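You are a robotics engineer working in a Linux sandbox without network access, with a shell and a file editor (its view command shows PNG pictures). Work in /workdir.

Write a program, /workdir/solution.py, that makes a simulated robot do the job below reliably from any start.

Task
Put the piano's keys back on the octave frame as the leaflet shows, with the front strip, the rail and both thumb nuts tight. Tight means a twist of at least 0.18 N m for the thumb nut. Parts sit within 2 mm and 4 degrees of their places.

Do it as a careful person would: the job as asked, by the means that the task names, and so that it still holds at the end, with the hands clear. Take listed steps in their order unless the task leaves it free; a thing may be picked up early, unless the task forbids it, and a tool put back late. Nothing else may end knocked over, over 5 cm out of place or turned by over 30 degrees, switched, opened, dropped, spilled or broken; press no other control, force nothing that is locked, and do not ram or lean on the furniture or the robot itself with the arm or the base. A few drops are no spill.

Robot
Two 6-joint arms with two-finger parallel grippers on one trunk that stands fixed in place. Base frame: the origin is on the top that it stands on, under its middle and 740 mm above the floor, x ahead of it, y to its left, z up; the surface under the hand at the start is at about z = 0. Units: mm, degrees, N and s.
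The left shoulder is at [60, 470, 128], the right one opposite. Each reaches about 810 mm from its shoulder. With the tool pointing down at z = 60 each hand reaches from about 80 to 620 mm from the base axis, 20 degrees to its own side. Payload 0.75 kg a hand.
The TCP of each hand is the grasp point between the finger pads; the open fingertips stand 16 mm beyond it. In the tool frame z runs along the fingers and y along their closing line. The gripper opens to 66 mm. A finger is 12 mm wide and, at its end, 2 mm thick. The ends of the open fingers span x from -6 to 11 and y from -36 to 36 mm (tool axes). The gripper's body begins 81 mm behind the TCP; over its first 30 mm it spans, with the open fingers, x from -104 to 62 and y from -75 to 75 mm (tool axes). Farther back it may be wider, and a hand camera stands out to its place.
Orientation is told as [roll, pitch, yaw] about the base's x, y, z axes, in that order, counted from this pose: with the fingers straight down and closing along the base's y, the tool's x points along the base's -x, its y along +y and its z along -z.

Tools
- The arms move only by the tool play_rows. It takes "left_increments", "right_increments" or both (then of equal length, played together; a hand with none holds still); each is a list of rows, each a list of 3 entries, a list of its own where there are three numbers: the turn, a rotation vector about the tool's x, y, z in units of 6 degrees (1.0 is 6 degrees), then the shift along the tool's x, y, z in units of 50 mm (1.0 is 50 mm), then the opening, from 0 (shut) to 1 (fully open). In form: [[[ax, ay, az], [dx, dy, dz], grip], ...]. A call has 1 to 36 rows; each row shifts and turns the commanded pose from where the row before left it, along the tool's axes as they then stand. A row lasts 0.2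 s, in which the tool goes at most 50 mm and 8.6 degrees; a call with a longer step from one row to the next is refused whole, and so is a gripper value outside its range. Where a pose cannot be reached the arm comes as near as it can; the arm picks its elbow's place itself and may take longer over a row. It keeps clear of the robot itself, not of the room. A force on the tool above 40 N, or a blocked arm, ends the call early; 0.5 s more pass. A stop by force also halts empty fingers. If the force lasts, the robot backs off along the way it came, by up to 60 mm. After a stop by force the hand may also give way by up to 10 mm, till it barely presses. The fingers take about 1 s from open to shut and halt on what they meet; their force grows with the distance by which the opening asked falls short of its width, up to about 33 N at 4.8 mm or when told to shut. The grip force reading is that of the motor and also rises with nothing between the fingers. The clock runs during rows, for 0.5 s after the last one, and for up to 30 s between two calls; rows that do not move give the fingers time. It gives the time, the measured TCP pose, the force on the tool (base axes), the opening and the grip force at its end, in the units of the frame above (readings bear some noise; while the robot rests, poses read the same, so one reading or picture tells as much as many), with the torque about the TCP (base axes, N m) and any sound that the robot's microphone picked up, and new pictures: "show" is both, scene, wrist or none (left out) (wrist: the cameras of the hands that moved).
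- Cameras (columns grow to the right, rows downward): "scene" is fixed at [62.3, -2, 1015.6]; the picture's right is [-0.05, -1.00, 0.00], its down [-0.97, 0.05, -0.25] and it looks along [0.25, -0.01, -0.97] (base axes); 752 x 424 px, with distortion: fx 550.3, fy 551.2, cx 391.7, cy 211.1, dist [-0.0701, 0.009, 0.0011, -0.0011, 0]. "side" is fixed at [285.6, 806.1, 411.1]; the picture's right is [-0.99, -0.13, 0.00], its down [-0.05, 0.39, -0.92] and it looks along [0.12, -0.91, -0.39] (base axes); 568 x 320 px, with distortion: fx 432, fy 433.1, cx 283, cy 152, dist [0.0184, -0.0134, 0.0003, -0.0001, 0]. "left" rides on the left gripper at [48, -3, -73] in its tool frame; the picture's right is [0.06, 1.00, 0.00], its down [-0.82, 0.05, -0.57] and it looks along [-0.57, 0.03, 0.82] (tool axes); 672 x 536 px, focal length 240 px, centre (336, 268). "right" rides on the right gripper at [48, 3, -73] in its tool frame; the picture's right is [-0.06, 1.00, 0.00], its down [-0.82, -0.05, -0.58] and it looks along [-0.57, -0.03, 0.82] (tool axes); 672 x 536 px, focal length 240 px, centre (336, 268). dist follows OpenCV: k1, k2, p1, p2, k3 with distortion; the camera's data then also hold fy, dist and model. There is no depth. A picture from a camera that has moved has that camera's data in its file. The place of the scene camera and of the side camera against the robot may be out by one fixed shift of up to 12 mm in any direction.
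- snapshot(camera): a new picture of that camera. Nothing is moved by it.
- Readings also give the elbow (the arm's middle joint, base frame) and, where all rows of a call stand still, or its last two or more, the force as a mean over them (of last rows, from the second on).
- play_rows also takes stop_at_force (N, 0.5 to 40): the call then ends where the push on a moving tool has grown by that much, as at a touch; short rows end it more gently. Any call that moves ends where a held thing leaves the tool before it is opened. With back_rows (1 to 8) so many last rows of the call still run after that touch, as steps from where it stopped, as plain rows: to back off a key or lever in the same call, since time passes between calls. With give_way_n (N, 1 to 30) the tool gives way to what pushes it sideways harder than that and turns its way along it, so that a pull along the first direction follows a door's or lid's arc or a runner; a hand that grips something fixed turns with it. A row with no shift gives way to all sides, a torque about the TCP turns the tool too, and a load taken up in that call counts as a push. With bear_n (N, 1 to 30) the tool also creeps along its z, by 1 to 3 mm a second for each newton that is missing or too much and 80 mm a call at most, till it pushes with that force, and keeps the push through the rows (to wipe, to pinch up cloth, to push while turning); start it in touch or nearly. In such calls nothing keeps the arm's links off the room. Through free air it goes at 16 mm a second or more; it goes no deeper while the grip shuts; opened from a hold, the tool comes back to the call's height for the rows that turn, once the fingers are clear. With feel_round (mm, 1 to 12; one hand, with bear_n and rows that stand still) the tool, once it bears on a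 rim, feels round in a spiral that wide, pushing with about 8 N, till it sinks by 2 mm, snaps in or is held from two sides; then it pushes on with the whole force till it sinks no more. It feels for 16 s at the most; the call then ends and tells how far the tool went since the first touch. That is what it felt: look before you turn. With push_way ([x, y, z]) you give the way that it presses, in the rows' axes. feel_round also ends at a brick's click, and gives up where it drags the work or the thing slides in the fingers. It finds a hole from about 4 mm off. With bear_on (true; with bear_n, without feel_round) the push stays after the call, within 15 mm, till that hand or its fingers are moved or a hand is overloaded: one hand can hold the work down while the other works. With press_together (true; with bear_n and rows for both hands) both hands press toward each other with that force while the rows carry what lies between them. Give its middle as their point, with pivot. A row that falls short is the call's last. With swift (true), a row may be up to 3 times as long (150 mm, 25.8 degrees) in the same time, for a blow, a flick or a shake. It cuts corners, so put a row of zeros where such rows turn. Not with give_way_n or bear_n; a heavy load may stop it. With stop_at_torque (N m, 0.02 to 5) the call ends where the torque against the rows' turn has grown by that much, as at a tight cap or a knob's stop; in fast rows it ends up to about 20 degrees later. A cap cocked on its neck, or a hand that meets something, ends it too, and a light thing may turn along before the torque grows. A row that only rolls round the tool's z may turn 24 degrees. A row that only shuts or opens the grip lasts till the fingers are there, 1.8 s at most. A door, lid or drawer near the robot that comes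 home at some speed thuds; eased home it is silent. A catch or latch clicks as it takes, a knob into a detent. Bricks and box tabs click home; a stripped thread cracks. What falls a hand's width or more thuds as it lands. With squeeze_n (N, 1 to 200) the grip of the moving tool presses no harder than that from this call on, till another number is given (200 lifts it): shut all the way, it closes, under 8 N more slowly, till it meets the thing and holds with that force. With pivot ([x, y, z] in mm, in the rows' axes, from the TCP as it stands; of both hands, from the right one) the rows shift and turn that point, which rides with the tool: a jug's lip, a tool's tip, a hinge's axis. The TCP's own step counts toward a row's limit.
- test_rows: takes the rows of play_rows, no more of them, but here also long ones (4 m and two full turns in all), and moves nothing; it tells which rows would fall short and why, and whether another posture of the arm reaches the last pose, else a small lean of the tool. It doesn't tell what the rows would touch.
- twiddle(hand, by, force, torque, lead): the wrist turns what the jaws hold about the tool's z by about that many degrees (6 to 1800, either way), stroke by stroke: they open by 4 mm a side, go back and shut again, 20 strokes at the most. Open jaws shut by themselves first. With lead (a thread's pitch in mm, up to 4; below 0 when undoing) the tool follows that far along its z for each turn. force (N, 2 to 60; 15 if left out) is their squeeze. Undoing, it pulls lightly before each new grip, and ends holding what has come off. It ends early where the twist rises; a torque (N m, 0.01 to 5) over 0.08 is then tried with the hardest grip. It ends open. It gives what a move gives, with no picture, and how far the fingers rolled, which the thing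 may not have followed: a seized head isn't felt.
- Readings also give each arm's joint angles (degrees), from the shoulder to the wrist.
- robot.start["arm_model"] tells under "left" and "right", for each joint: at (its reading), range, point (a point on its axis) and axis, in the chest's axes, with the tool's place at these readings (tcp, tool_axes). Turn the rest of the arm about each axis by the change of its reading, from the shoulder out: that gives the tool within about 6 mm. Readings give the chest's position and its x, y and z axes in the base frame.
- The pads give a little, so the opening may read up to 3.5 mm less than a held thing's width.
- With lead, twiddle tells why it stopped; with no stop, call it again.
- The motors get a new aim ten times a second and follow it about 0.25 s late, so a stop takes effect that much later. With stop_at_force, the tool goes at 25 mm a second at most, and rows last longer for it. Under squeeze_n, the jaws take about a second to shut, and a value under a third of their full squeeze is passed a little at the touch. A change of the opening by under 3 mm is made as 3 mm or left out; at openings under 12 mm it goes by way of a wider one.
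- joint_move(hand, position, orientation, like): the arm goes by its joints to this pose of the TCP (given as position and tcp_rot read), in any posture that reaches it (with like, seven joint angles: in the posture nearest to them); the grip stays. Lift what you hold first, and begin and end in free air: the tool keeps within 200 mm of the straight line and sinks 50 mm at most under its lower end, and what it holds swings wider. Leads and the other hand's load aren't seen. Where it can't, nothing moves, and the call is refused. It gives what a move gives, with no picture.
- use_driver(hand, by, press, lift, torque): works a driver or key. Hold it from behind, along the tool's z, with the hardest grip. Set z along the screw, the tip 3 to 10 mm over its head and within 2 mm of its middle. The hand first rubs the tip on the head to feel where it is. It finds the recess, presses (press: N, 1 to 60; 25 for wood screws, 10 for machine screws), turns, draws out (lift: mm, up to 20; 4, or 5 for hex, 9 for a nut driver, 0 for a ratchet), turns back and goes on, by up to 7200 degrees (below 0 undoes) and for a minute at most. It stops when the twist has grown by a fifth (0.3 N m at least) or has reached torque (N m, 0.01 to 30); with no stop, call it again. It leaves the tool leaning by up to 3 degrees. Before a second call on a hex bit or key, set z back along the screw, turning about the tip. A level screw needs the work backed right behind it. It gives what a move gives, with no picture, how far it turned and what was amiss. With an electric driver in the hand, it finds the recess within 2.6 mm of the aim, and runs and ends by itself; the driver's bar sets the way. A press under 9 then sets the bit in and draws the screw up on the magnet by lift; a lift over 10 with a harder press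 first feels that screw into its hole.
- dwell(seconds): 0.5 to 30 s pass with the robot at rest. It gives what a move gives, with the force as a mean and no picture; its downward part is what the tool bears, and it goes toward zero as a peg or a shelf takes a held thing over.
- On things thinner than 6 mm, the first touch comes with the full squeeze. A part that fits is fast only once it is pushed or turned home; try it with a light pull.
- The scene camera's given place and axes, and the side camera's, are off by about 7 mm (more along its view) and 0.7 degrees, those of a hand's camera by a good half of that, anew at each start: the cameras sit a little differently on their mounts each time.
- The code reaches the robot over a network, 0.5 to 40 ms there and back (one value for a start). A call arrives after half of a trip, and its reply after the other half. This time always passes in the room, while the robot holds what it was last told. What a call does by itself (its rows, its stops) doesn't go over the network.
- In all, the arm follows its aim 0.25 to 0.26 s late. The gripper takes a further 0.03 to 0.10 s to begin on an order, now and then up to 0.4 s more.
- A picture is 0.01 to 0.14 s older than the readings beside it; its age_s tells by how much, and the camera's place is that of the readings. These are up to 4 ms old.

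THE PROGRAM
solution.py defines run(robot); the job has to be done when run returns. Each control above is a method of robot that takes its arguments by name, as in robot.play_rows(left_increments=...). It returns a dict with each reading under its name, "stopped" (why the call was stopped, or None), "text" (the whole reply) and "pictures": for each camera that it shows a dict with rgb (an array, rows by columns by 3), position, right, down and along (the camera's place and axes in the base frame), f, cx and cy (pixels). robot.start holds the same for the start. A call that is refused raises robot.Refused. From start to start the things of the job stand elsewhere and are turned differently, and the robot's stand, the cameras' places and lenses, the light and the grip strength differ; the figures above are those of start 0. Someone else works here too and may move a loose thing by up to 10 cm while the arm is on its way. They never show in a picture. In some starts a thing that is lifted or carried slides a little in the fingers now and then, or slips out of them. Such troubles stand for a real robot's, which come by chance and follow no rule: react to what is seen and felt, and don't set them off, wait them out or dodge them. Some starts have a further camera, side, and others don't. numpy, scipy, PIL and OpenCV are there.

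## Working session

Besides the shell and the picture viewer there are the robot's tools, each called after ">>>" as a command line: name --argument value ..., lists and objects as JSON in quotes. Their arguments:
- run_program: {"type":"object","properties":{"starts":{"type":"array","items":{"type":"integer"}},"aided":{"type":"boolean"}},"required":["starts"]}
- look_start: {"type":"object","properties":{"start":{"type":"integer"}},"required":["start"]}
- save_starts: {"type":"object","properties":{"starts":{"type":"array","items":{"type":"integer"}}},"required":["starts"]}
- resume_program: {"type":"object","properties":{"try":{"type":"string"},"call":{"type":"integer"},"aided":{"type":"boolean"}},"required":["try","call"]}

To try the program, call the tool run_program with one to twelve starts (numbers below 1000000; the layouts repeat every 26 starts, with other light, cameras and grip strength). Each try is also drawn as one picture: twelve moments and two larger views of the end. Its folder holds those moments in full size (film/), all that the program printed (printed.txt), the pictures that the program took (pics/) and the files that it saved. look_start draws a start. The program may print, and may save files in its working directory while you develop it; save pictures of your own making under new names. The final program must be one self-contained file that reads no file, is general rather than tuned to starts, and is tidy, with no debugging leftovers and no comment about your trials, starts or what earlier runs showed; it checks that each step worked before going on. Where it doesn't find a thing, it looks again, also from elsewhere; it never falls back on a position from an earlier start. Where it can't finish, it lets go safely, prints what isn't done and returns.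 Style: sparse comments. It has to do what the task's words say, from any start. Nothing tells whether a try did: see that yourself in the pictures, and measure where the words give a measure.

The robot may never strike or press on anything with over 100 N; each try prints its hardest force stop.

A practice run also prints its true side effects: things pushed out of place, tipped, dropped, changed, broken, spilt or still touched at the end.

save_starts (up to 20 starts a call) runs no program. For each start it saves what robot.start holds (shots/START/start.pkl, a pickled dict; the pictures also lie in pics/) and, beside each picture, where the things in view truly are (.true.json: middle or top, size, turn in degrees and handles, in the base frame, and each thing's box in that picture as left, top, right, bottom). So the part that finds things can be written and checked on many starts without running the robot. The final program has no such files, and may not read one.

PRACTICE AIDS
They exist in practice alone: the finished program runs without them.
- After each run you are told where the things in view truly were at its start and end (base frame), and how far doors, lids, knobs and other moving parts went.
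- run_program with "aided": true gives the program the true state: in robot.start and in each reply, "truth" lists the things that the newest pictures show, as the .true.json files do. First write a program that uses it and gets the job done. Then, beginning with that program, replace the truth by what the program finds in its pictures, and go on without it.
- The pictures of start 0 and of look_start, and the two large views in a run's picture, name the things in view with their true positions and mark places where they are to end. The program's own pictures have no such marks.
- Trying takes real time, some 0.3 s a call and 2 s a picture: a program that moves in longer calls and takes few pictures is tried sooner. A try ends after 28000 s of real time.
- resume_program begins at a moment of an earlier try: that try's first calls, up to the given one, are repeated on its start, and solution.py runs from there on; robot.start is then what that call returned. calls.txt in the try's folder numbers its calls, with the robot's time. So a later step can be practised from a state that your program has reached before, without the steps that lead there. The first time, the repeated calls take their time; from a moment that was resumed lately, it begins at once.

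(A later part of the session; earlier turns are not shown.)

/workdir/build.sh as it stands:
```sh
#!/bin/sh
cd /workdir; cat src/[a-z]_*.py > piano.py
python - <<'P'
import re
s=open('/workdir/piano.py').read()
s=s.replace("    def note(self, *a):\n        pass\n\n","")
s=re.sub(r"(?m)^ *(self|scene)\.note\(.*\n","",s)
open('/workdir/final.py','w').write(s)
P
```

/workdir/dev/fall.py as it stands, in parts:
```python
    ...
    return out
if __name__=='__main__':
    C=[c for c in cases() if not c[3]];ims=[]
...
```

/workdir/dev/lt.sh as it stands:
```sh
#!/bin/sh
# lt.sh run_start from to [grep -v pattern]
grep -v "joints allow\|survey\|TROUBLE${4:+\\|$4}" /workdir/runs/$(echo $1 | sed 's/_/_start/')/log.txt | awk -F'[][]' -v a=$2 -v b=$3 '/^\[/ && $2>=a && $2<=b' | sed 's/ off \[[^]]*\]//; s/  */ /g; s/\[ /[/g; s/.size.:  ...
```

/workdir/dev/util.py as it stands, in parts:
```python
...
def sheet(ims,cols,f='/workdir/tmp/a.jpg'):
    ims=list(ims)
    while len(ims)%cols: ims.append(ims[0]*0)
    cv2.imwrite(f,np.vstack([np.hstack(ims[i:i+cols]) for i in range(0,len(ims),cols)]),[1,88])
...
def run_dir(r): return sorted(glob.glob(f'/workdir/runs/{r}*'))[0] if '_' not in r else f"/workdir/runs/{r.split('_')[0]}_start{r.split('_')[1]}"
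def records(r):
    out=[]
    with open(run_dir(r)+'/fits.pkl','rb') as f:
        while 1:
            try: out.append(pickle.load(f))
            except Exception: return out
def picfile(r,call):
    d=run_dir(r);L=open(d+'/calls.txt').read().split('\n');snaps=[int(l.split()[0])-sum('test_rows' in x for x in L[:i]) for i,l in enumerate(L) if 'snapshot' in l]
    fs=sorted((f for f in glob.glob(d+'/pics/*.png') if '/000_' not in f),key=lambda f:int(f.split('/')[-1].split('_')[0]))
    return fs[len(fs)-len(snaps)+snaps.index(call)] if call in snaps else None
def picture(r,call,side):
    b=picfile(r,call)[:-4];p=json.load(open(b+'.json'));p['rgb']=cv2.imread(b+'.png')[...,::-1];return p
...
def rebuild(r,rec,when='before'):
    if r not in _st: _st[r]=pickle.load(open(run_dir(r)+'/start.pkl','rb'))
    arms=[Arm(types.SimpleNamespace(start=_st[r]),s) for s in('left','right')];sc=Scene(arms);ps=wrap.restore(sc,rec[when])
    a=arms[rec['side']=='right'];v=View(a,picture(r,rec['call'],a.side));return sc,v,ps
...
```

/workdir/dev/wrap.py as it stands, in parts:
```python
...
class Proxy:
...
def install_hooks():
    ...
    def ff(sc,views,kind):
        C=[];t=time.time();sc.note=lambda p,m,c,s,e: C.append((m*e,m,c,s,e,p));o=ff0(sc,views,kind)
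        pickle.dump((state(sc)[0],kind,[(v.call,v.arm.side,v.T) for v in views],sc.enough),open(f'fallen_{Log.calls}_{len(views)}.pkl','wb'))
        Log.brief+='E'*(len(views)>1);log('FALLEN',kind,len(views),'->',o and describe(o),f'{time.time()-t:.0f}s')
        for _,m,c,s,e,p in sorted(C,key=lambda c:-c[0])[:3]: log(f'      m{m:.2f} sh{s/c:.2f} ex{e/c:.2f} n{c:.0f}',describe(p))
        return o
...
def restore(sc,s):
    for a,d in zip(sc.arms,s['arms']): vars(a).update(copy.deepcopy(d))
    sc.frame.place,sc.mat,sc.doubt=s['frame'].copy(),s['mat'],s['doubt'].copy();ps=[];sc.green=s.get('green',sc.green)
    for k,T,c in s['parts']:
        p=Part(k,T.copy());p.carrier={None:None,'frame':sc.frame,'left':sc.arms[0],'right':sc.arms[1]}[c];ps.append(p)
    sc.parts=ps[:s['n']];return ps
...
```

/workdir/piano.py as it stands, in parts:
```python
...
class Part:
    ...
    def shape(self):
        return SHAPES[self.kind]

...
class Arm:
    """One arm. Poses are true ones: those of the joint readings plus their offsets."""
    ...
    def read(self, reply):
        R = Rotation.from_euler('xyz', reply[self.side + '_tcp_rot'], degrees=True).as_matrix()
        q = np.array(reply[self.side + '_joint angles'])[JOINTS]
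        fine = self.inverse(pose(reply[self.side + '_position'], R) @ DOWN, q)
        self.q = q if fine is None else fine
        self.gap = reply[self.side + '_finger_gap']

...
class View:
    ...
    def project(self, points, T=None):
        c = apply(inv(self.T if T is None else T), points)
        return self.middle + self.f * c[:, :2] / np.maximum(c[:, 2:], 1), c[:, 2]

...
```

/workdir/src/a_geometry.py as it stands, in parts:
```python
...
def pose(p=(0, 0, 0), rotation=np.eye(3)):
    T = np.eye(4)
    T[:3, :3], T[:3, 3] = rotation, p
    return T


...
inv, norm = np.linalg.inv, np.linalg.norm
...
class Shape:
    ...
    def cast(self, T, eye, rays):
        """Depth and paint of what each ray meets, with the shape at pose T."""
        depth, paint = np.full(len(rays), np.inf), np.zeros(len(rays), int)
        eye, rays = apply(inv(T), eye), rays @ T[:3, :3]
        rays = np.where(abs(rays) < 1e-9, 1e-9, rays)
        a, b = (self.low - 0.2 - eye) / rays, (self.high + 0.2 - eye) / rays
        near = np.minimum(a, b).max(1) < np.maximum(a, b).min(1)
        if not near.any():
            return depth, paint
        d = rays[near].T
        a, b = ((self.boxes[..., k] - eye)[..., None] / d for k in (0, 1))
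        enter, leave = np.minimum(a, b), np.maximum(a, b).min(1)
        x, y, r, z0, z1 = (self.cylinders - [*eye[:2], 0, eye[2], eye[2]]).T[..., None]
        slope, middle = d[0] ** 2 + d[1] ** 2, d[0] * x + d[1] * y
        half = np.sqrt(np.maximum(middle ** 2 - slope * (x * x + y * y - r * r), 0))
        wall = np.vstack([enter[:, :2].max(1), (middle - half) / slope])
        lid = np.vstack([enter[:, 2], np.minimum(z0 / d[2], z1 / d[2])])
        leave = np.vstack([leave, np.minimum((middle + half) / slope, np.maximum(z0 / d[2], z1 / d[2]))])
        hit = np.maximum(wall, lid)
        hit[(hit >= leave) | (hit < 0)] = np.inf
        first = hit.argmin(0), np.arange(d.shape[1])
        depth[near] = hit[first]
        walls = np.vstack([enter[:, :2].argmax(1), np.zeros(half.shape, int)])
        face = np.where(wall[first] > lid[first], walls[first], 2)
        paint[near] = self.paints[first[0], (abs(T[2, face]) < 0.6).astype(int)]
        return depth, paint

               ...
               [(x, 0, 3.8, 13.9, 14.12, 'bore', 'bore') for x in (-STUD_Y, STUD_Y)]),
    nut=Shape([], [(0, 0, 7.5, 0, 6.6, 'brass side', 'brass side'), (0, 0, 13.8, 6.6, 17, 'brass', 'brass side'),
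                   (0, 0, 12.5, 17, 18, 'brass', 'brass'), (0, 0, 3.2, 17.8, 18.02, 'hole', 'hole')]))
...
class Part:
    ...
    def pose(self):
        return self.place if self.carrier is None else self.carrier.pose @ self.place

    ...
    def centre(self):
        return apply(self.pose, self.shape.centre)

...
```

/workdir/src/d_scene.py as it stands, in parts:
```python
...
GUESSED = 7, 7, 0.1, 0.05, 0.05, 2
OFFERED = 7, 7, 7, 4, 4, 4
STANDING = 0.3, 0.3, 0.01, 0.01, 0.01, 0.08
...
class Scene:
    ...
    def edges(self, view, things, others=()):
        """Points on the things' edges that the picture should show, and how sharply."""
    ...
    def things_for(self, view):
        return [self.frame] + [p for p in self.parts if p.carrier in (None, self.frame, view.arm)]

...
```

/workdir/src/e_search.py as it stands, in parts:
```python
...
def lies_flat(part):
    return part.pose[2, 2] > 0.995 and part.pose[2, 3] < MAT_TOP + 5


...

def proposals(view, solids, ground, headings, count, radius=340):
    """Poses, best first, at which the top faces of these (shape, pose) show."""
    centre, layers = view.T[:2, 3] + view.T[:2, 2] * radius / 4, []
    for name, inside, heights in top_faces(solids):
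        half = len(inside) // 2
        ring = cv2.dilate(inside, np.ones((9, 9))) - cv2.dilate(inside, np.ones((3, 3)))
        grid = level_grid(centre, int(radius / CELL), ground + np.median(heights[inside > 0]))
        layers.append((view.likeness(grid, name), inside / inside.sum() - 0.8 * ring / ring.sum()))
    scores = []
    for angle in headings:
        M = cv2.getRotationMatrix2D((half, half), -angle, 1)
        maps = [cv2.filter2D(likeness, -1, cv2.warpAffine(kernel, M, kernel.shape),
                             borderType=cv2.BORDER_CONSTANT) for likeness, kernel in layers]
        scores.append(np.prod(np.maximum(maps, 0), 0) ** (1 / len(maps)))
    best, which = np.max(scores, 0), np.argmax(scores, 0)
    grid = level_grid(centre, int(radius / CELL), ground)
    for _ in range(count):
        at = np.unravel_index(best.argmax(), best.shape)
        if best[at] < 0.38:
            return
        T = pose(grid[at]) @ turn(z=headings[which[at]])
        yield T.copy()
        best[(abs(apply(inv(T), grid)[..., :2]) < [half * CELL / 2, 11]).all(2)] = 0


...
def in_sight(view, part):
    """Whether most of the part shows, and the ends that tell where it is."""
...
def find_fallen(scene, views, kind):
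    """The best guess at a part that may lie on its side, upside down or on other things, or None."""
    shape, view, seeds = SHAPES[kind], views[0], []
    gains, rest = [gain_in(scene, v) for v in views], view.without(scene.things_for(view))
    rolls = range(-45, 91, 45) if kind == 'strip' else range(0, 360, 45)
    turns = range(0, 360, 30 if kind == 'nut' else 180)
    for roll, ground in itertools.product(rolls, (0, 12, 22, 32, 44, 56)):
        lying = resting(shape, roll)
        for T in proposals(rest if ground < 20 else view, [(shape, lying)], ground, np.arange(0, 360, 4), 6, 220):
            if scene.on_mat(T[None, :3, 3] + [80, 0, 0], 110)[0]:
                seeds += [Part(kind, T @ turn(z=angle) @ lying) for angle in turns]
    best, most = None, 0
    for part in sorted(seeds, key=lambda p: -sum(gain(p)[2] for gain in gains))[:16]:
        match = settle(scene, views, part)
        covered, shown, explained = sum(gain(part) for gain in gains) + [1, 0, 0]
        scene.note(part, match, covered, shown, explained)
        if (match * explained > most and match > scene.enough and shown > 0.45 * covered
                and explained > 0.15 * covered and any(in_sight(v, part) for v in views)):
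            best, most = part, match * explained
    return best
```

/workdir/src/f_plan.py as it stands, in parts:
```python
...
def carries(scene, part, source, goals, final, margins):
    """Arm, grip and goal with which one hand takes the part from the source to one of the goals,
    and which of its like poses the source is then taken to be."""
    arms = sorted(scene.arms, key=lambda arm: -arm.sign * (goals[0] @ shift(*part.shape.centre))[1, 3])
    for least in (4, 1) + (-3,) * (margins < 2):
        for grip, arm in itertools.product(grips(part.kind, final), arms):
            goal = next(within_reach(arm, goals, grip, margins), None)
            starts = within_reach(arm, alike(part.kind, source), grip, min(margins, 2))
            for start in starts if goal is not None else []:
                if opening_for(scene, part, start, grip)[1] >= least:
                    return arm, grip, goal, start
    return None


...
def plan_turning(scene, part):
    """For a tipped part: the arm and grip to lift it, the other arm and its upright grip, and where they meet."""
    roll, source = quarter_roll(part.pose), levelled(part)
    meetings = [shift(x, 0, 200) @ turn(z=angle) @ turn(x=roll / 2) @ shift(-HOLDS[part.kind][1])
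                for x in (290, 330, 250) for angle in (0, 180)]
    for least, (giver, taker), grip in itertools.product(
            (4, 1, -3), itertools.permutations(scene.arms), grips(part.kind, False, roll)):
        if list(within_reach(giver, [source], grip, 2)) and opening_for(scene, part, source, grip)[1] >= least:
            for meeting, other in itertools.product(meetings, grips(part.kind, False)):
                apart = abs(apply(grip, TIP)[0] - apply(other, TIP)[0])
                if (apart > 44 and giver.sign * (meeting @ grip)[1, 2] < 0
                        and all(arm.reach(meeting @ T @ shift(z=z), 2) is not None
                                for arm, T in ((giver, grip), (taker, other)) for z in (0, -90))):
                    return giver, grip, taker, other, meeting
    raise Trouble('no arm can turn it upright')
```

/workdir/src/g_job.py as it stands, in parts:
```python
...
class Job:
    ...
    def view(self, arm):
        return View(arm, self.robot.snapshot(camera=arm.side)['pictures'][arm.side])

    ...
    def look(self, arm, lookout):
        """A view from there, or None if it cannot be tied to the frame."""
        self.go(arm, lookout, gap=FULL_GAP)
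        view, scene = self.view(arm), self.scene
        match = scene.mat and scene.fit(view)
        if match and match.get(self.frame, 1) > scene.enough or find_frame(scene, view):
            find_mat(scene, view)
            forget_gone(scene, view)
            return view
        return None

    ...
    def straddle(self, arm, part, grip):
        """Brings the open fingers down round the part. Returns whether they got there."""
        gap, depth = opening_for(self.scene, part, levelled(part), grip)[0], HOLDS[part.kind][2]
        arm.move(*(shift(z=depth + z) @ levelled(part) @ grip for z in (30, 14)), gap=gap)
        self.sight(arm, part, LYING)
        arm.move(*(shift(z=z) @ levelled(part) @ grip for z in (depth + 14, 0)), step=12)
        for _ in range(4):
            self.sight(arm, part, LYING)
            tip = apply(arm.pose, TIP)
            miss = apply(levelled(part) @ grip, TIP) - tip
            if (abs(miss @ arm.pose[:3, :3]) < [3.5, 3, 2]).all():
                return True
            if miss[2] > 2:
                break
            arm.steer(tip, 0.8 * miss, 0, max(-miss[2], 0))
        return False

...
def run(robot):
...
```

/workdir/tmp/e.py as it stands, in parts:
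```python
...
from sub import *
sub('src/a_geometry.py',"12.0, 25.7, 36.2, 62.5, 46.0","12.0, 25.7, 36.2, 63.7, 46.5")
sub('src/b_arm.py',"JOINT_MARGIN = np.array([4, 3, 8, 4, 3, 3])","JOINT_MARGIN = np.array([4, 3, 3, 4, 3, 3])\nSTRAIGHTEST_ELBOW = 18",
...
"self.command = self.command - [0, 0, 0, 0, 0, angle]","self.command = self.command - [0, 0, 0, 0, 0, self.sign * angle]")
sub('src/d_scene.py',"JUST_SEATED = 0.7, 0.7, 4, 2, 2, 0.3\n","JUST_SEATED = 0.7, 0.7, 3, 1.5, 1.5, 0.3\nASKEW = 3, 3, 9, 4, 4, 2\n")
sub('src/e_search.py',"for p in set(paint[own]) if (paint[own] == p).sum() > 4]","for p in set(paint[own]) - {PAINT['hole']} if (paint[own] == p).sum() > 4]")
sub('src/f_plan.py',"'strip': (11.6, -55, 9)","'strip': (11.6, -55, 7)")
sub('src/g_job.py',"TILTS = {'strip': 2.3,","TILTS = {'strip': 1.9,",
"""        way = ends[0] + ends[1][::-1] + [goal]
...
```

View /workdir/tmp/a.jpg

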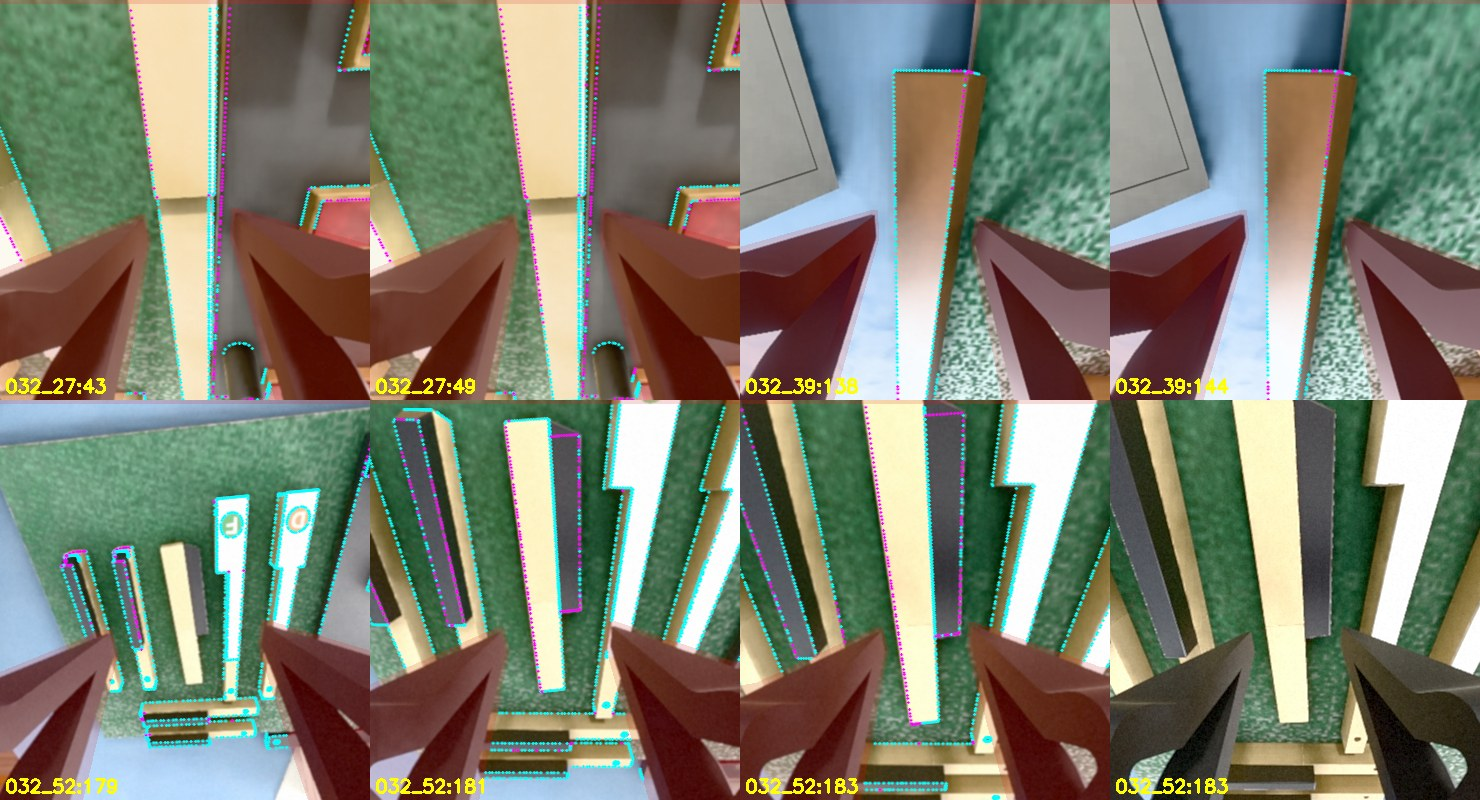

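```bash
cd /workdir; dev/lt.sh 032_39 318 335 " fit "; echo; dev/lt.sh 032_52 40 92 " fit "; echo; dev/lt.sh 032_55 94 125 " fit "; dev/lt.sh 032_55 172 200 " fit "; grep "LOCATED nut" runs/032_start29/log.txt | cut -c1-200
```

```text
[318] DROP nut 60 [198.3 330.5 21]
[320] FALLEN nut 1 -> nut [212.3 337.8 15.1] r 139 p -0 y -4 12s
[320] m0.82 sh0.58 ex0.48 n109 nut [212.3 337.8 15.1] r 139 p -0 y -4
[320] m0.69 sh0.61 ex0.50 n120 nut [207.5 334.2 23.1] r 42 p 1 y 121
[320] m0.66 sh0.55 ex0.46 n126 nut [210.3 337.3 27.4] r -140 p 2 y -174
[326] FALLEN nut 3 -> None 19s
[326] m0.53 sh0.59 ex0.49 n1017 nut [211.8 339.6 24.2] r -136 p -3 y -31
[326] m0.52 sh0.59 ex0.51 n1018 nut [211.7 339.3 24.7] r -132 p 7 y -51
[326] m0.46 sh0.66 ex0.54 n1024 nut [208.9 341.2 25.4] r 35 p -0 y 78
[328] FALLEN nut 1 -> None 15s
[331] FALLEN nut 1 -> None 10s
[331] m0.00 sh0.43 ex-0.07 n130 nut [407.3 -254.1 35.7] r 89 p -0 y 118
[331] m0.00 sh0.41 ex-0.09 n127 nut [404.1 -279.6 35.7] r 88 p -0 y 116
[331] m0.00 sh0.41 ex-0.12 n127 nut [406.6 -230.2 45.5] r 95 p 0 y -62
[334] LOCATED nut [214.9 342.1 21] r -0 p 0 y -0 truth {'centre': [202, 340, 25],  'yaw': -21, 'tilt': 90}

[48] DROP nut -80 [189 263.5 21]
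[50] FALLEN nut 1 -> nut [215.7 255.7 23.9] r -48 p -3 y 169 13s
[50] m0.76 sh0.73 ex0.69 n113 nut [215.7 255.7 23.9] r -48 p -3 y 169
[50] m0.67 sh0.73 ex0.68 n117 nut [214.3 255.4 23.5] r -43 p -3 y -161
[50] m0.65 sh0.73 ex0.69 n115 nut [216.1 255.9 24] r 45 p 3 y -11
[56] FALLEN nut 3 -> None 20s
[56] m0.47 sh0.55 ex0.40 n690 nut [209 252.8 27.1] r 46 p -10 y 17
[56] m0.53 sh0.52 ex0.34 n679 nut [210.5 253.5 17.4] r 4 p 2 y 120
[56] m0.52 sh0.52 ex0.34 n676 nut [210.6 253.3 16.9] r -1 p -6 y -120
[58] FALLEN nut 1 -> None 14s
[58] m0.00 sh0.38 ex-0.19 n158 nut [383.5 304.2 35.8] r 90 p -0 y -120
[58] m0.00 sh0.38 ex-0.19 n158 nut [383.5 304.2 35.8] r -90 p -0 y 60
[58] m0.03 sh0.40 ex-0.13 n156 nut [382.6 304.9 36.1] r 89 p 0 y 61
[61] FALLEN nut 1 -> None 11s
[61] m0.00 sh0.42 ex-0.03 n87 nut [464.3 -268.7 35.8] r -90 p -0 y 152
[61] m0.00 sh0.43 ex-0.03 n90 nut [464.3 -281.2 35.8] r 90 p -0 y 118
[61] m0.00 sh0.43 ex-0.03 n87 nut [464.3 -268.7 35.8] r -90 p -0 y -58
[64] FALLEN nut 1 -> nut [205.6 228 56.2] r 47 p -0 y 180 15s
[64] m0.61 sh0.60 ex0.49 n138 nut [205.6 228 56.2] r 47 p -0 y 180
[64] m0.47 sh0.59 ex0.51 n152 nut [212.1 244 30.5] r -1 p -3 y -66
[64] m0.48 sh0.59 ex0.50 n152 nut [211.7 244.1 30.2] r 0 p 4 y 54
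[70] FALLEN nut 2 -> nut [210.2 251.5 19.8] r 5 p 0 y 90 20s
[70] m0.48 sh0.61 ex0.54 n500 nut [218.7 255.4 17.4] r 131 p -1 y -179
[70] m0.58 sh0.53 ex0.34 n651 nut [210.8 252.6 18.5] r 1 p 5 y -0
[70] m0.60 sh0.53 ex0.32 n660 nut [210.2 251.5 19.8] r 5 p 0 y 90
[70] LOCATED nut [210.2 251.5 19.8] r 5 p 0 y 90 truth {'centre': [215, 251, 25],  'yaw': 18, 'tilt': 90}
[70] pick right rail t=217
[82] DROP rail -75 [468.9 -29.4 19]
[84] FALLEN rail 1 -> rail [520.7 -54.2 14.3] r -47 p 3 y 90 19s
[84] m0.61 sh0.77 ex0.41 n1106 rail [520.7 -54.2 14.3] r -47 p 3 y 90
[84] m0.62 sh0.77 ex0.40 n1102 rail [521.3 -56 14.1] r 47 p -3 y -91
[84] m0.57 sh0.71 ex0.30 n1297 rail [509.8 -48 35.7] r 47 p -1 y -90
[87] FALLEN rail 1 -> rail [521.3 -54.6 9.3] r 9 p 1 y -88 15s
[87] m0.69 sh0.68 ex0.56 n888 rail [521.3 -54.6 9.3] r 9 p 1 y -88
[87] m0.65 sh0.66 ex0.53 n891 rail [520.5 -54 11.1] r -29 p -1 y 91
[87] m0.55 sh0.70 ex0.53 n953 rail [516.7 -60.4 17.5] r -63 p -1 y 91
[90] LOCATED rail [524.8 -54.7 7.1] r 0 p 0 y 90 truth {'centre': [523, -55, 7],  'yaw': -87, 'tilt': 180}
[90] pick right rail t=313
[92] FAILED rail it is not where it was
[92] pick left strip t=318

[94] DROP nut 60 [189.9 339.7 21]
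[96] FALLEN nut 1 -> nut [195.3 306.5 14.7] r 140 p 1 y -107 12s
[96] m0.67 sh0.52 ex0.35 n119 nut [195.3 306.5 14.7] r 140 p 1 y -107
[96] m0.62 sh0.57 ex0.38 n108 nut [193.8 309.9 11.1] r 43 p -4 y 84
[96] m0.52 sh0.58 ex0.43 n106 nut [194.3 309.2 11.2] r -42 p 1 y -93
[102] FALLEN nut 3 -> None 20s
[102] m0.56 sh0.54 ex0.40 n1129 nut [194.8 307 26.2] r 145 p -3 y 155
[102] m0.56 sh0.53 ex0.37 n1130 nut [194.5 307.7 25.2] r -145 p -6 y 1
[102] m0.54 sh0.54 ex0.39 n1132 nut [194.7 307.4 25.7] r -143 p 4 y -20
[104] FALLEN nut 1 -> None 11s
[104] m0.00 sh0.30 ex-0.40 n149 nut [395.8 316.7 35.8] r -90 p -0 y 60
[104] m0.00 sh0.32 ex-0.34 n167 nut [397 317 36.5] r -91 p -0 y -91
[104] m0.04 sh0.34 ex-0.31 n163 nut [389.1 310.2 46.1] r -87 p 0 y -119
[107] FALLEN nut 1 -> None 13s
[107] m0.00 sh0.41 ex-0.06 n81 nut [467.3 -213.2 35.8] r 90 p -0 y 148
[107] m0.00 sh0.43 ex-0.07 n80 nut [467.3 -213.2 35.8] r 90 p -0 y -32
[107] m0.00 sh0.41 ex-0.07 n83 nut [467.3 -210.7 35.8] r -90 p -0 y -28
[110] FALLEN nut 1 -> nut [191 284.1 44] r 37 p 2 y -176 12s
[110] m0.55 sh0.53 ex0.41 n196 nut [193.5 297.1 38.9] r 134 p 3 y 147
[110] m0.59 sh0.65 ex0.48 n154 nut [194 294 37.9] r 135 p -1 y -59
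[110] m0.54 sh0.50 ex0.39 n207 nut [192.2 297.4 40.2] r 133 p 2 y -152
[116] FALLEN nut 3 -> None 15s
[116] m0.48 sh0.57 ex0.37 n1030 nut [195.7 303.4 22.6] r -46 p -16 y 15
[116] m0.42 sh0.61 ex0.44 n992 nut [194.3 304.1 24.9] r 41 p 4 y 151
[116] m0.43 sh0.61 ex0.45 n906 nut [196.6 306.4 16.5] r 36 p -1 y 105
[119] FALLEN nut 1 -> None 11s
[122] FALLEN nut 1 -> nut [194.2 308.6 27.8] r 144 p 1 y -134 19s
[122] m0.48 sh0.59 ex0.49 n250 nut [194.3 304.2 11.9] r -50 p 2 y 72
[122] m0.56 sh0.52 ex0.38 n272 nut [191.9 306.8 9] r -1 p 2 y -0
[122] m0.62 sh0.48 ex0.29 n305 nut [194.2 308.6 27.8] r 144 p 1 y -134
[174] FALLEN nut 1 -> nut [209.1 244.3 33.8] r 45 p 3 y 139 12s
[174] m0.70 sh0.51 ex0.36 n125 nut [209.1 244.3 33.8] r 45 p 3 y 139
[174] m0.64 sh0.53 ex0.42 n115 nut [212.2 244.4 24.2] r 44 p 3 y 139
[174] m0.66 sh0.50 ex0.34 n125 nut [208.8 244.8 33.8] r -46 p -3 y -41
[180] FALLEN nut 3 -> None 15s
[180] m0.48 sh0.63 ex0.56 n491 nut [211.9 243.2 25.9] r -51 p -4 y -53
[180] m0.45 sh0.62 ex0.51 n555 nut [215.1 243 17.7] r 131 p -1 y 123
[180] m0.44 sh0.61 ex0.47 n571 nut [215.3 242.8 18.8] r 140 p 3 y -120
[182] FALLEN nut 1 -> None 12s
[182] m0.00 sh0.29 ex-0.42 n150 nut [397.6 315.1 35.8] r 90 p -0 y -120
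[182] m0.00 sh0.29 ex-0.42 n150 nut [397.6 315.1 35.8] r -90 p -0 y 60
[182] m0.04 sh0.30 ex-0.39 n145 nut [397 315.5 36] r 89 p 0 y 61
[185] FALLEN nut 1 -> None 11s
[185] m0.10 sh0.32 ex-0.32 n91 nut [460.6 -155.8 45.7] r -90 p 0 y 151
[185] m0.11 sh0.31 ex-0.35 n92 nut [460.9 -155.2 45.8] r 90 p 0 y -29
[185] m0.31 sh0.33 ex-0.30 n82 nut [467.1 -154.8 36.6] r -87 p -0 y 157
[188] FALLEN nut 1 -> nut [194.5 295.6 39.4] r 141 p 1 y -61 16s
[188] m0.66 sh0.64 ex0.52 n155 nut [194.5 295.6 39.4] r 141 p 1 y -61
[188] m0.52 sh0.50 ex0.38 n198 nut [192.9 297.3 39.8] r 133 p 2 y -152
[188] m0.47 sh0.54 ex0.43 n184 nut [193.8 296 38.4] r 139 p 2 y 178
[194] FALLEN nut 2 -> nut [200.2 309.2 13.5] r 84 p 0 y -145 13s
[194] m0.67 sh0.58 ex0.49 n453 nut [200.2 309.2 13.5] r 84 p 0 y -145
[194] m0.54 sh0.59 ex0.43 n604 nut [193 305.6 24.1] r -46 p 2 y -62
[194] m0.46 sh0.59 ex0.41 n600 nut [194 304.1 23.6] r 46 p 2 y 122
[197] FALLEN nut 1 -> None 10s
[197] LOCATED nut [200.2 309.2 13.5] r 84 p 0 y -145 truth {'centre': [201, 308, 25],  'yaw': 26, 'tilt': 90}
[197] stroke_over nut t=596
[200] FAILED nut it is not where it was
[162] LOCATED nut [143.0 355.4   9.0] roll -0 pitch 0 yaw -0 truth {'centre': [152.0, 357.0, 9.0], 'size': [28.0, 28.0, 18.0], 'yaw': -58.0, 'tilt': 180}
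[192] LOCATED nut [207.5 267.9  21.0] roll -0 pitch 0 yaw 0 truth {'centre': [152.0, 357.0, 9.0], 'size': [28.0, 28.0, 18.0], 'yaw': -58.0, 'tilt': 180}
```

```bash
cd /workdir; cat > dev/nz.py <<'P'
from util import *
# nz.py half S cols run:call:x,y,z ...  crop round a point
h,S,cols=int(sys.argv[1]),float(sys.argv[2]),int(sys.argv[3]);ims=[];C={}
for a in sys.argv[4:]:
    r,cs,p=a.split(':');p=np.array([float(x) for x in p.split(',')])
    if r not in C: C[r]={x['call']:x for x in records(r)}
    for c in map(int,cs.split(',')):
        sc,v,ps=rebuild(r,C[r][c],'after');u=v.project(p[None])[0][0]
        im=cv2.getRectSubPix(cv2.imread(picfile(r,c)),(2*h,2*h),tuple(map(float,u)));im=cv2.resize(im,None,fx=S,fy=S,interpolation=cv2.INTER_CUBIC)
        cv2.putText(im,f'{r}:{c}',(5,im.shape[0]-8),0,.5,(0,255,255),1);ims.append(im)
sheet(ims,cols)
P
python dev/nz.py 55 2.2 6 032_39:322,324,326:210,339,25 032_52:52,54,56:212,252,25 032_55:98,100,102:195,307,25 032_55:200:195,307,25 032_29:162:143,355,9 032_29:192:207,268,21  032_52:84,87,90,92:521,-55,7 032_29:14,16:326,-135,22
```

```text
(no output)
```

View /workdir/tmp/a.jpg

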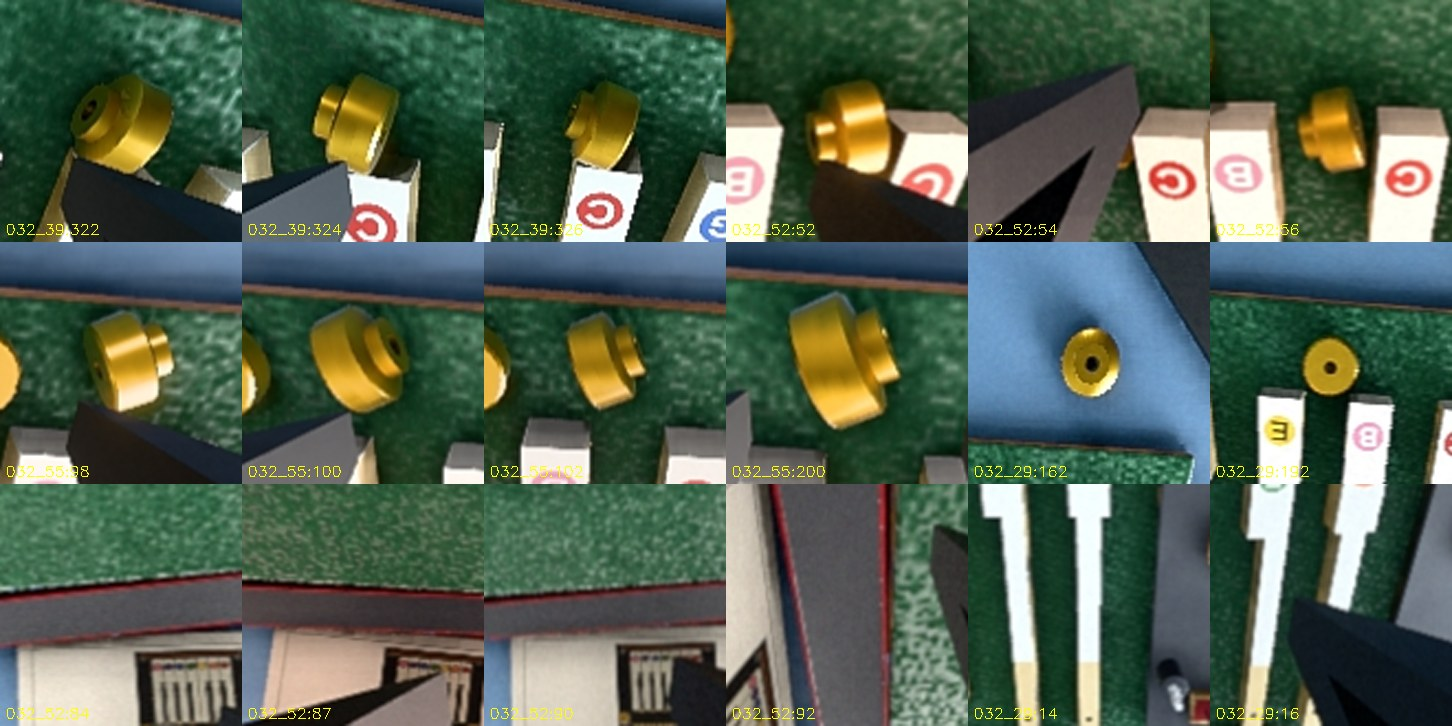

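```bash
cd /workdir; python - <<'P'
def sub(f,a,b,n=1):
    s=open(f).read();assert s.count(a)>=1,(f,a);open(f,'w').write(s.replace(a,b,n))
f='src/a_geometry.py'
sub(f,"""        walls = np.vstack([enter[:, :2].argmax(1), np.zeros(half.shape, int)])
        face = np.where(wall[first] > lid[first], walls[first], 2)
        paint[near] = self.paints[first[0], (abs(T[2, face]) < 0.6).astype(int)]
""","""        walls = np.vstack([enter[:, :2].argmax(1), np.full(half.shape, 3)])
        face = np.where(wall[first] > lid[first], walls[first], 2)
        steep = np.r_[abs(T[2, :3]), norm(T[2, :2])] < 0.6
        paint[near] = self.paints[first[0], steep[face].astype(int)]
""")
sub(f,"(0, 0, 7.5, 0, 6.6, 'brass side', 'brass side')","(0, 0, 7.5, 0, 6.6, 'brass', 'brass side')")
f='src/e_search.py'
sub(f,"""        if (match * explained > most and match > scene.enough and shown > 0.45 * covered
                and explained > 0.15 * covered and any(in_sight(v, part) for v in views)):""","""        if (match * explained > most and explained / covered > max(scene.enough + 0.35 - match, 0.15)
                and shown / covered > 0.45 and any(in_sight(v, part) for v in views)):""")
f='src/d_scene.py'
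sub(f,"OFFERED =","TUMBLED = 5, 5, 2, 2, 2, 3\nOFFERED =")
f='src/g_job.py'
sub(f,"""        view, scene = self.view(arm), self.scene
        alone =""","""        view, scene, spreads = self.view(arm), self.scene, spreads if lies_flat(part) else TUMBLED
        alone =""")
sub(f,"< [3.5, 3, 2]).all()","< [3.5, 3, 2 if lies_flat(part) else 4]).all()")
sub('src/f_plan.py',"(-3,) * (margins < 2)","(0,) * (margins < 2)")
sub('src/f_plan.py',"(4, 1, -3)","(4, 1, 0)")
P
./build.sh; cat > dev/ff.py <<'P'
from util import *
# ff.py kind nviews run...   rerun find_fallen on saved cases, compare with truth
NAME=dict(zip('CDEFGAB',['red','orange','yellow','green','blue','purple','pink']),black='black',strip='strip',rail='rail',nut='nut')
def truths(r):
    out={}
    with open(run_dir(r)+'/truth.pkl','rb') as f:
        while 1:
            try: c,t=pickle.load(f);out[c]=t['things'] if isinstance(t,dict) else t
            except Exception: return out
def load(r,f):
    s,kind,vs,enough=pickle.load(open(f,'rb'));st=pickle.load(open(run_dir(r)+'/start.pkl','rb'))
    arms=[Arm(types.SimpleNamespace(start=st),x) for x in('left','right')];sc=Scene(arms);wrap.restore(sc,s);views=[]
    for c,side,T in vs:
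        a=arms[side=='right'];v=View(a,picture(r,c,side));v.T=T;v.call=c;views.append(v)
    return sc,kind,views
if __name__=='__main__':
  ims=[]
  for r in sys.argv[3:]:
    tr=truths(r)
    for f in sorted(glob.glob(run_dir(r)+'/fallen_*.pkl'),key=lambda f:int(f.split('_')[-2])):
        if (int(f[-5])>1)!=(sys.argv[2]=='m') or pickle.load(open(f,'rb'))[1]!=sys.argv[1]: continue
        sc,kind,views=load(r,f);C=[];sc.note=lambda p,m,c,s,e: C.append((m*e,m,c,s,e,p));o=find_fallen(sc,views,kind)
        _,m,c,s,e,p=max(C,key=lambda c:c[0]);t=[t for v in views for t in tr[v.call] if NAME[kind] in t['name']];t=t and min(t,key=lambda t:norm(p.centre-t['centre']))
        print(r,f.split('_')[-2],len(views),bool(o),f'm{m:.2f} sh{s/c:.2f} ex{e/c:.2f}',p.centre.round(),'axis',p.pose[:3,2],t and (t['centre'],t['tilt']))
        for v in views:
            pts,sl,own,sh,(uv,n,pa,pb)=sc.edges(v,[p],sc.things_for(v));u=v.project(p.centre[None])[0][0]
            im=cv2.resize(cv2.getRectSubPix(cv2.imread(picfile(r,v.call)),(81,81),tuple(map(float,u))),None,fx=2,fy=2,interpolation=cv2.INTER_CUBIC)
            for q in uv: cv2.circle(im,tuple(np.round((q-u+40.5)*16-4).astype(int)),7,(255,0,255),-1,cv2.LINE_AA,3)
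            ims.append(im)
        ims+=[ims[0]*0]*(-len(ims)%3)
  sheet(ims,9)
P
export OMP_NUM_THREADS=1; time python dev/ff.py nut m 032_27 032_39 032_52 032_55
```

```text
032_27 191 3 True m0.78 sh0.77 ex0.71 [224.00 249.00  21.00] axis [-0.18  0.74 -0.65] ([212.0, 276.0, 21.0], 0)Traceback (most recent call last):
  File "/workdir/dev/ff.py", line 23, in <module>
    _,m,c,s,e,p=max(C,key=lambda c:c[0]);t=[t for v in views for t in tr[v.call] if NAME[kind] in t['name']];t=t and min(t,key=lambda t:norm(p.centre-t['centre']))
                ~~~^^^^^^^^^^^^^^^^^^^^^
ValueError: max() iterable argument is empty

real	0m18.800s
user	0m18.373s
sys	0m0.411s
```

View /workdir/tmp/a.jpg

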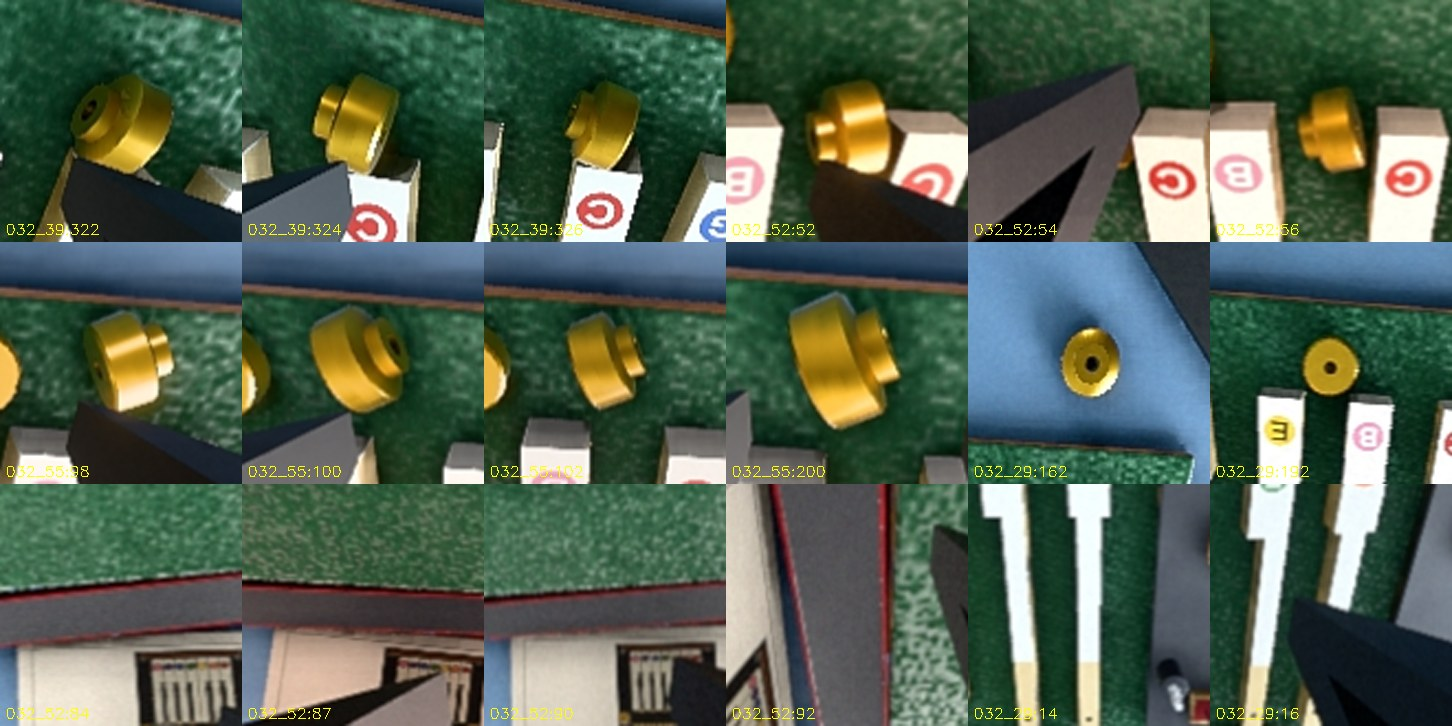

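```bash
cd /workdir; python - <<'P'
def sub(f,a,b,n=1):
    s=open(f).read();assert s.count(a)>=1,(f,a);open(f,'w').write(s.replace(a,b,n))
f='src/e_search.py'
sub(f,"count, radius=340):","count, radius=340, least=0.38):")
sub(f,"best[at] < 0.38:","best[at] < least:")
sub(f,"""        for T in proposals(rest if ground < 20 else view, [(shape, lying)], ground, np.arange(0, 360, 4), 6, 220):
""","""        for T in proposals(rest if ground < 20 else view, [(shape, lying)], ground, range(0, 360, 4), 6, 220, 0.25):
""")
sub('dev/ff.py',"        _,m,c,s,e,p=max","        if not C: print(r,f[-10:],'none');continue\n        _,m,c,s,e,p=max")
P
./build.sh; export OMP_NUM_THREADS=1; time python dev/ff.py nut m 032_27 032_39 032_52 032_55
```

```text
032_27 191 3 True m0.78 sh0.77 ex0.71 [224.00 249.00  21.00] axis [-0.18  0.74 -0.65] ([212.0, 276.0, 21.0], 0)
032_27 205 2 False m0.02 sh0.16 ex-0.39 [359.00 224.00  67.00] axis [0.62 0.34 0.71] ([212.0, 276.0, 21.0], 0)
032_39 326 3 True m0.73 sh0.76 ex0.72 [211.00 337.00  26.00] axis [0.34 0.94 0.03] ([202.0, 340.0, 25.0], 90)
032_52 56 3 True m0.79 sh0.62 ex0.52 [213.00 256.00  29.00] axis [ 0.70  0.07 -0.71] ([215.0, 251.0, 25.0], 90)
032_52 70 2 True m0.66 sh0.62 ex0.52 [214.00 256.00  28.00] axis [ 0.70  0.05 -0.72] ([215.0, 251.0, 25.0], 90)
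032_55 102 3 True m0.69 sh0.64 ex0.52 [197.00 308.00  20.00] axis [-0.08 -0.77 -0.63] ([201.0, 308.0, 25.0], 90)
032_55 116 3 True m0.54 sh0.67 ex0.61 [196.00 308.00  22.00] axis [ 0.49 -0.87  0.03] ([201.0, 308.0, 25.0], 90)
032_55 128 3 True m0.71 sh0.67 ex0.63 [193.00 309.00  26.00] axis [ 0.46 -0.89  0.01] ([201.0, 308.0, 25.0], 90)
032_55 180 3 True m0.62 sh0.64 ex0.51 [214.00 243.00  16.00] axis [ 0.66  0.24 -0.71] ([201.0, 308.0, 25.0], 90)
032_55 194 2 True m0.89 sh0.60 ex0.57 [194.00 308.00  27.00] axis [ 0.47 -0.88  0.03] ([201.0, 308.0, 25.0], 90)
032_55 208 3 True m0.71 sh0.67 ex0.60 [212.00 246.00  26.00] axis [ 0.83 -0.55  0.11] ([201.0, 308.0, 25.0], 90)
032_55 222 2 True m0.67 sh0.67 ex0.61 [219.00 244.00  19.00] axis [-0.01 -0.68 -0.73] ([201.0, 308.0, 25.0], 90)
032_55 234 2 True m0.83 sh0.60 ex0.56 [194.00 308.00  25.00] axis [ 0.45 -0.89  0.01] ([201.0, 308.0, 25.0], 90)
032_55 244 3 True m0.70 sh0.61 ex0.55 [212.00 244.00  27.00] axis [ 0.63 -0.50  0.60] ([201.0, 308.0, 25.0], 90)
032_55 258 3 True m0.86 sh0.67 ex0.63 [194.00 309.00  26.00] axis [ 0.45 -0.89  0.00] ([201.0, 308.0, 25.0], 90)
032_55 270 3 True m0.78 sh0.67 ex0.62 [193.00 308.00  25.00] axis [ 0.44 -0.90  0.00] ([201.0, 308.0, 25.0], 90)
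real	3m35.366s
user	3m33.255s
sys	0m1.979s
```

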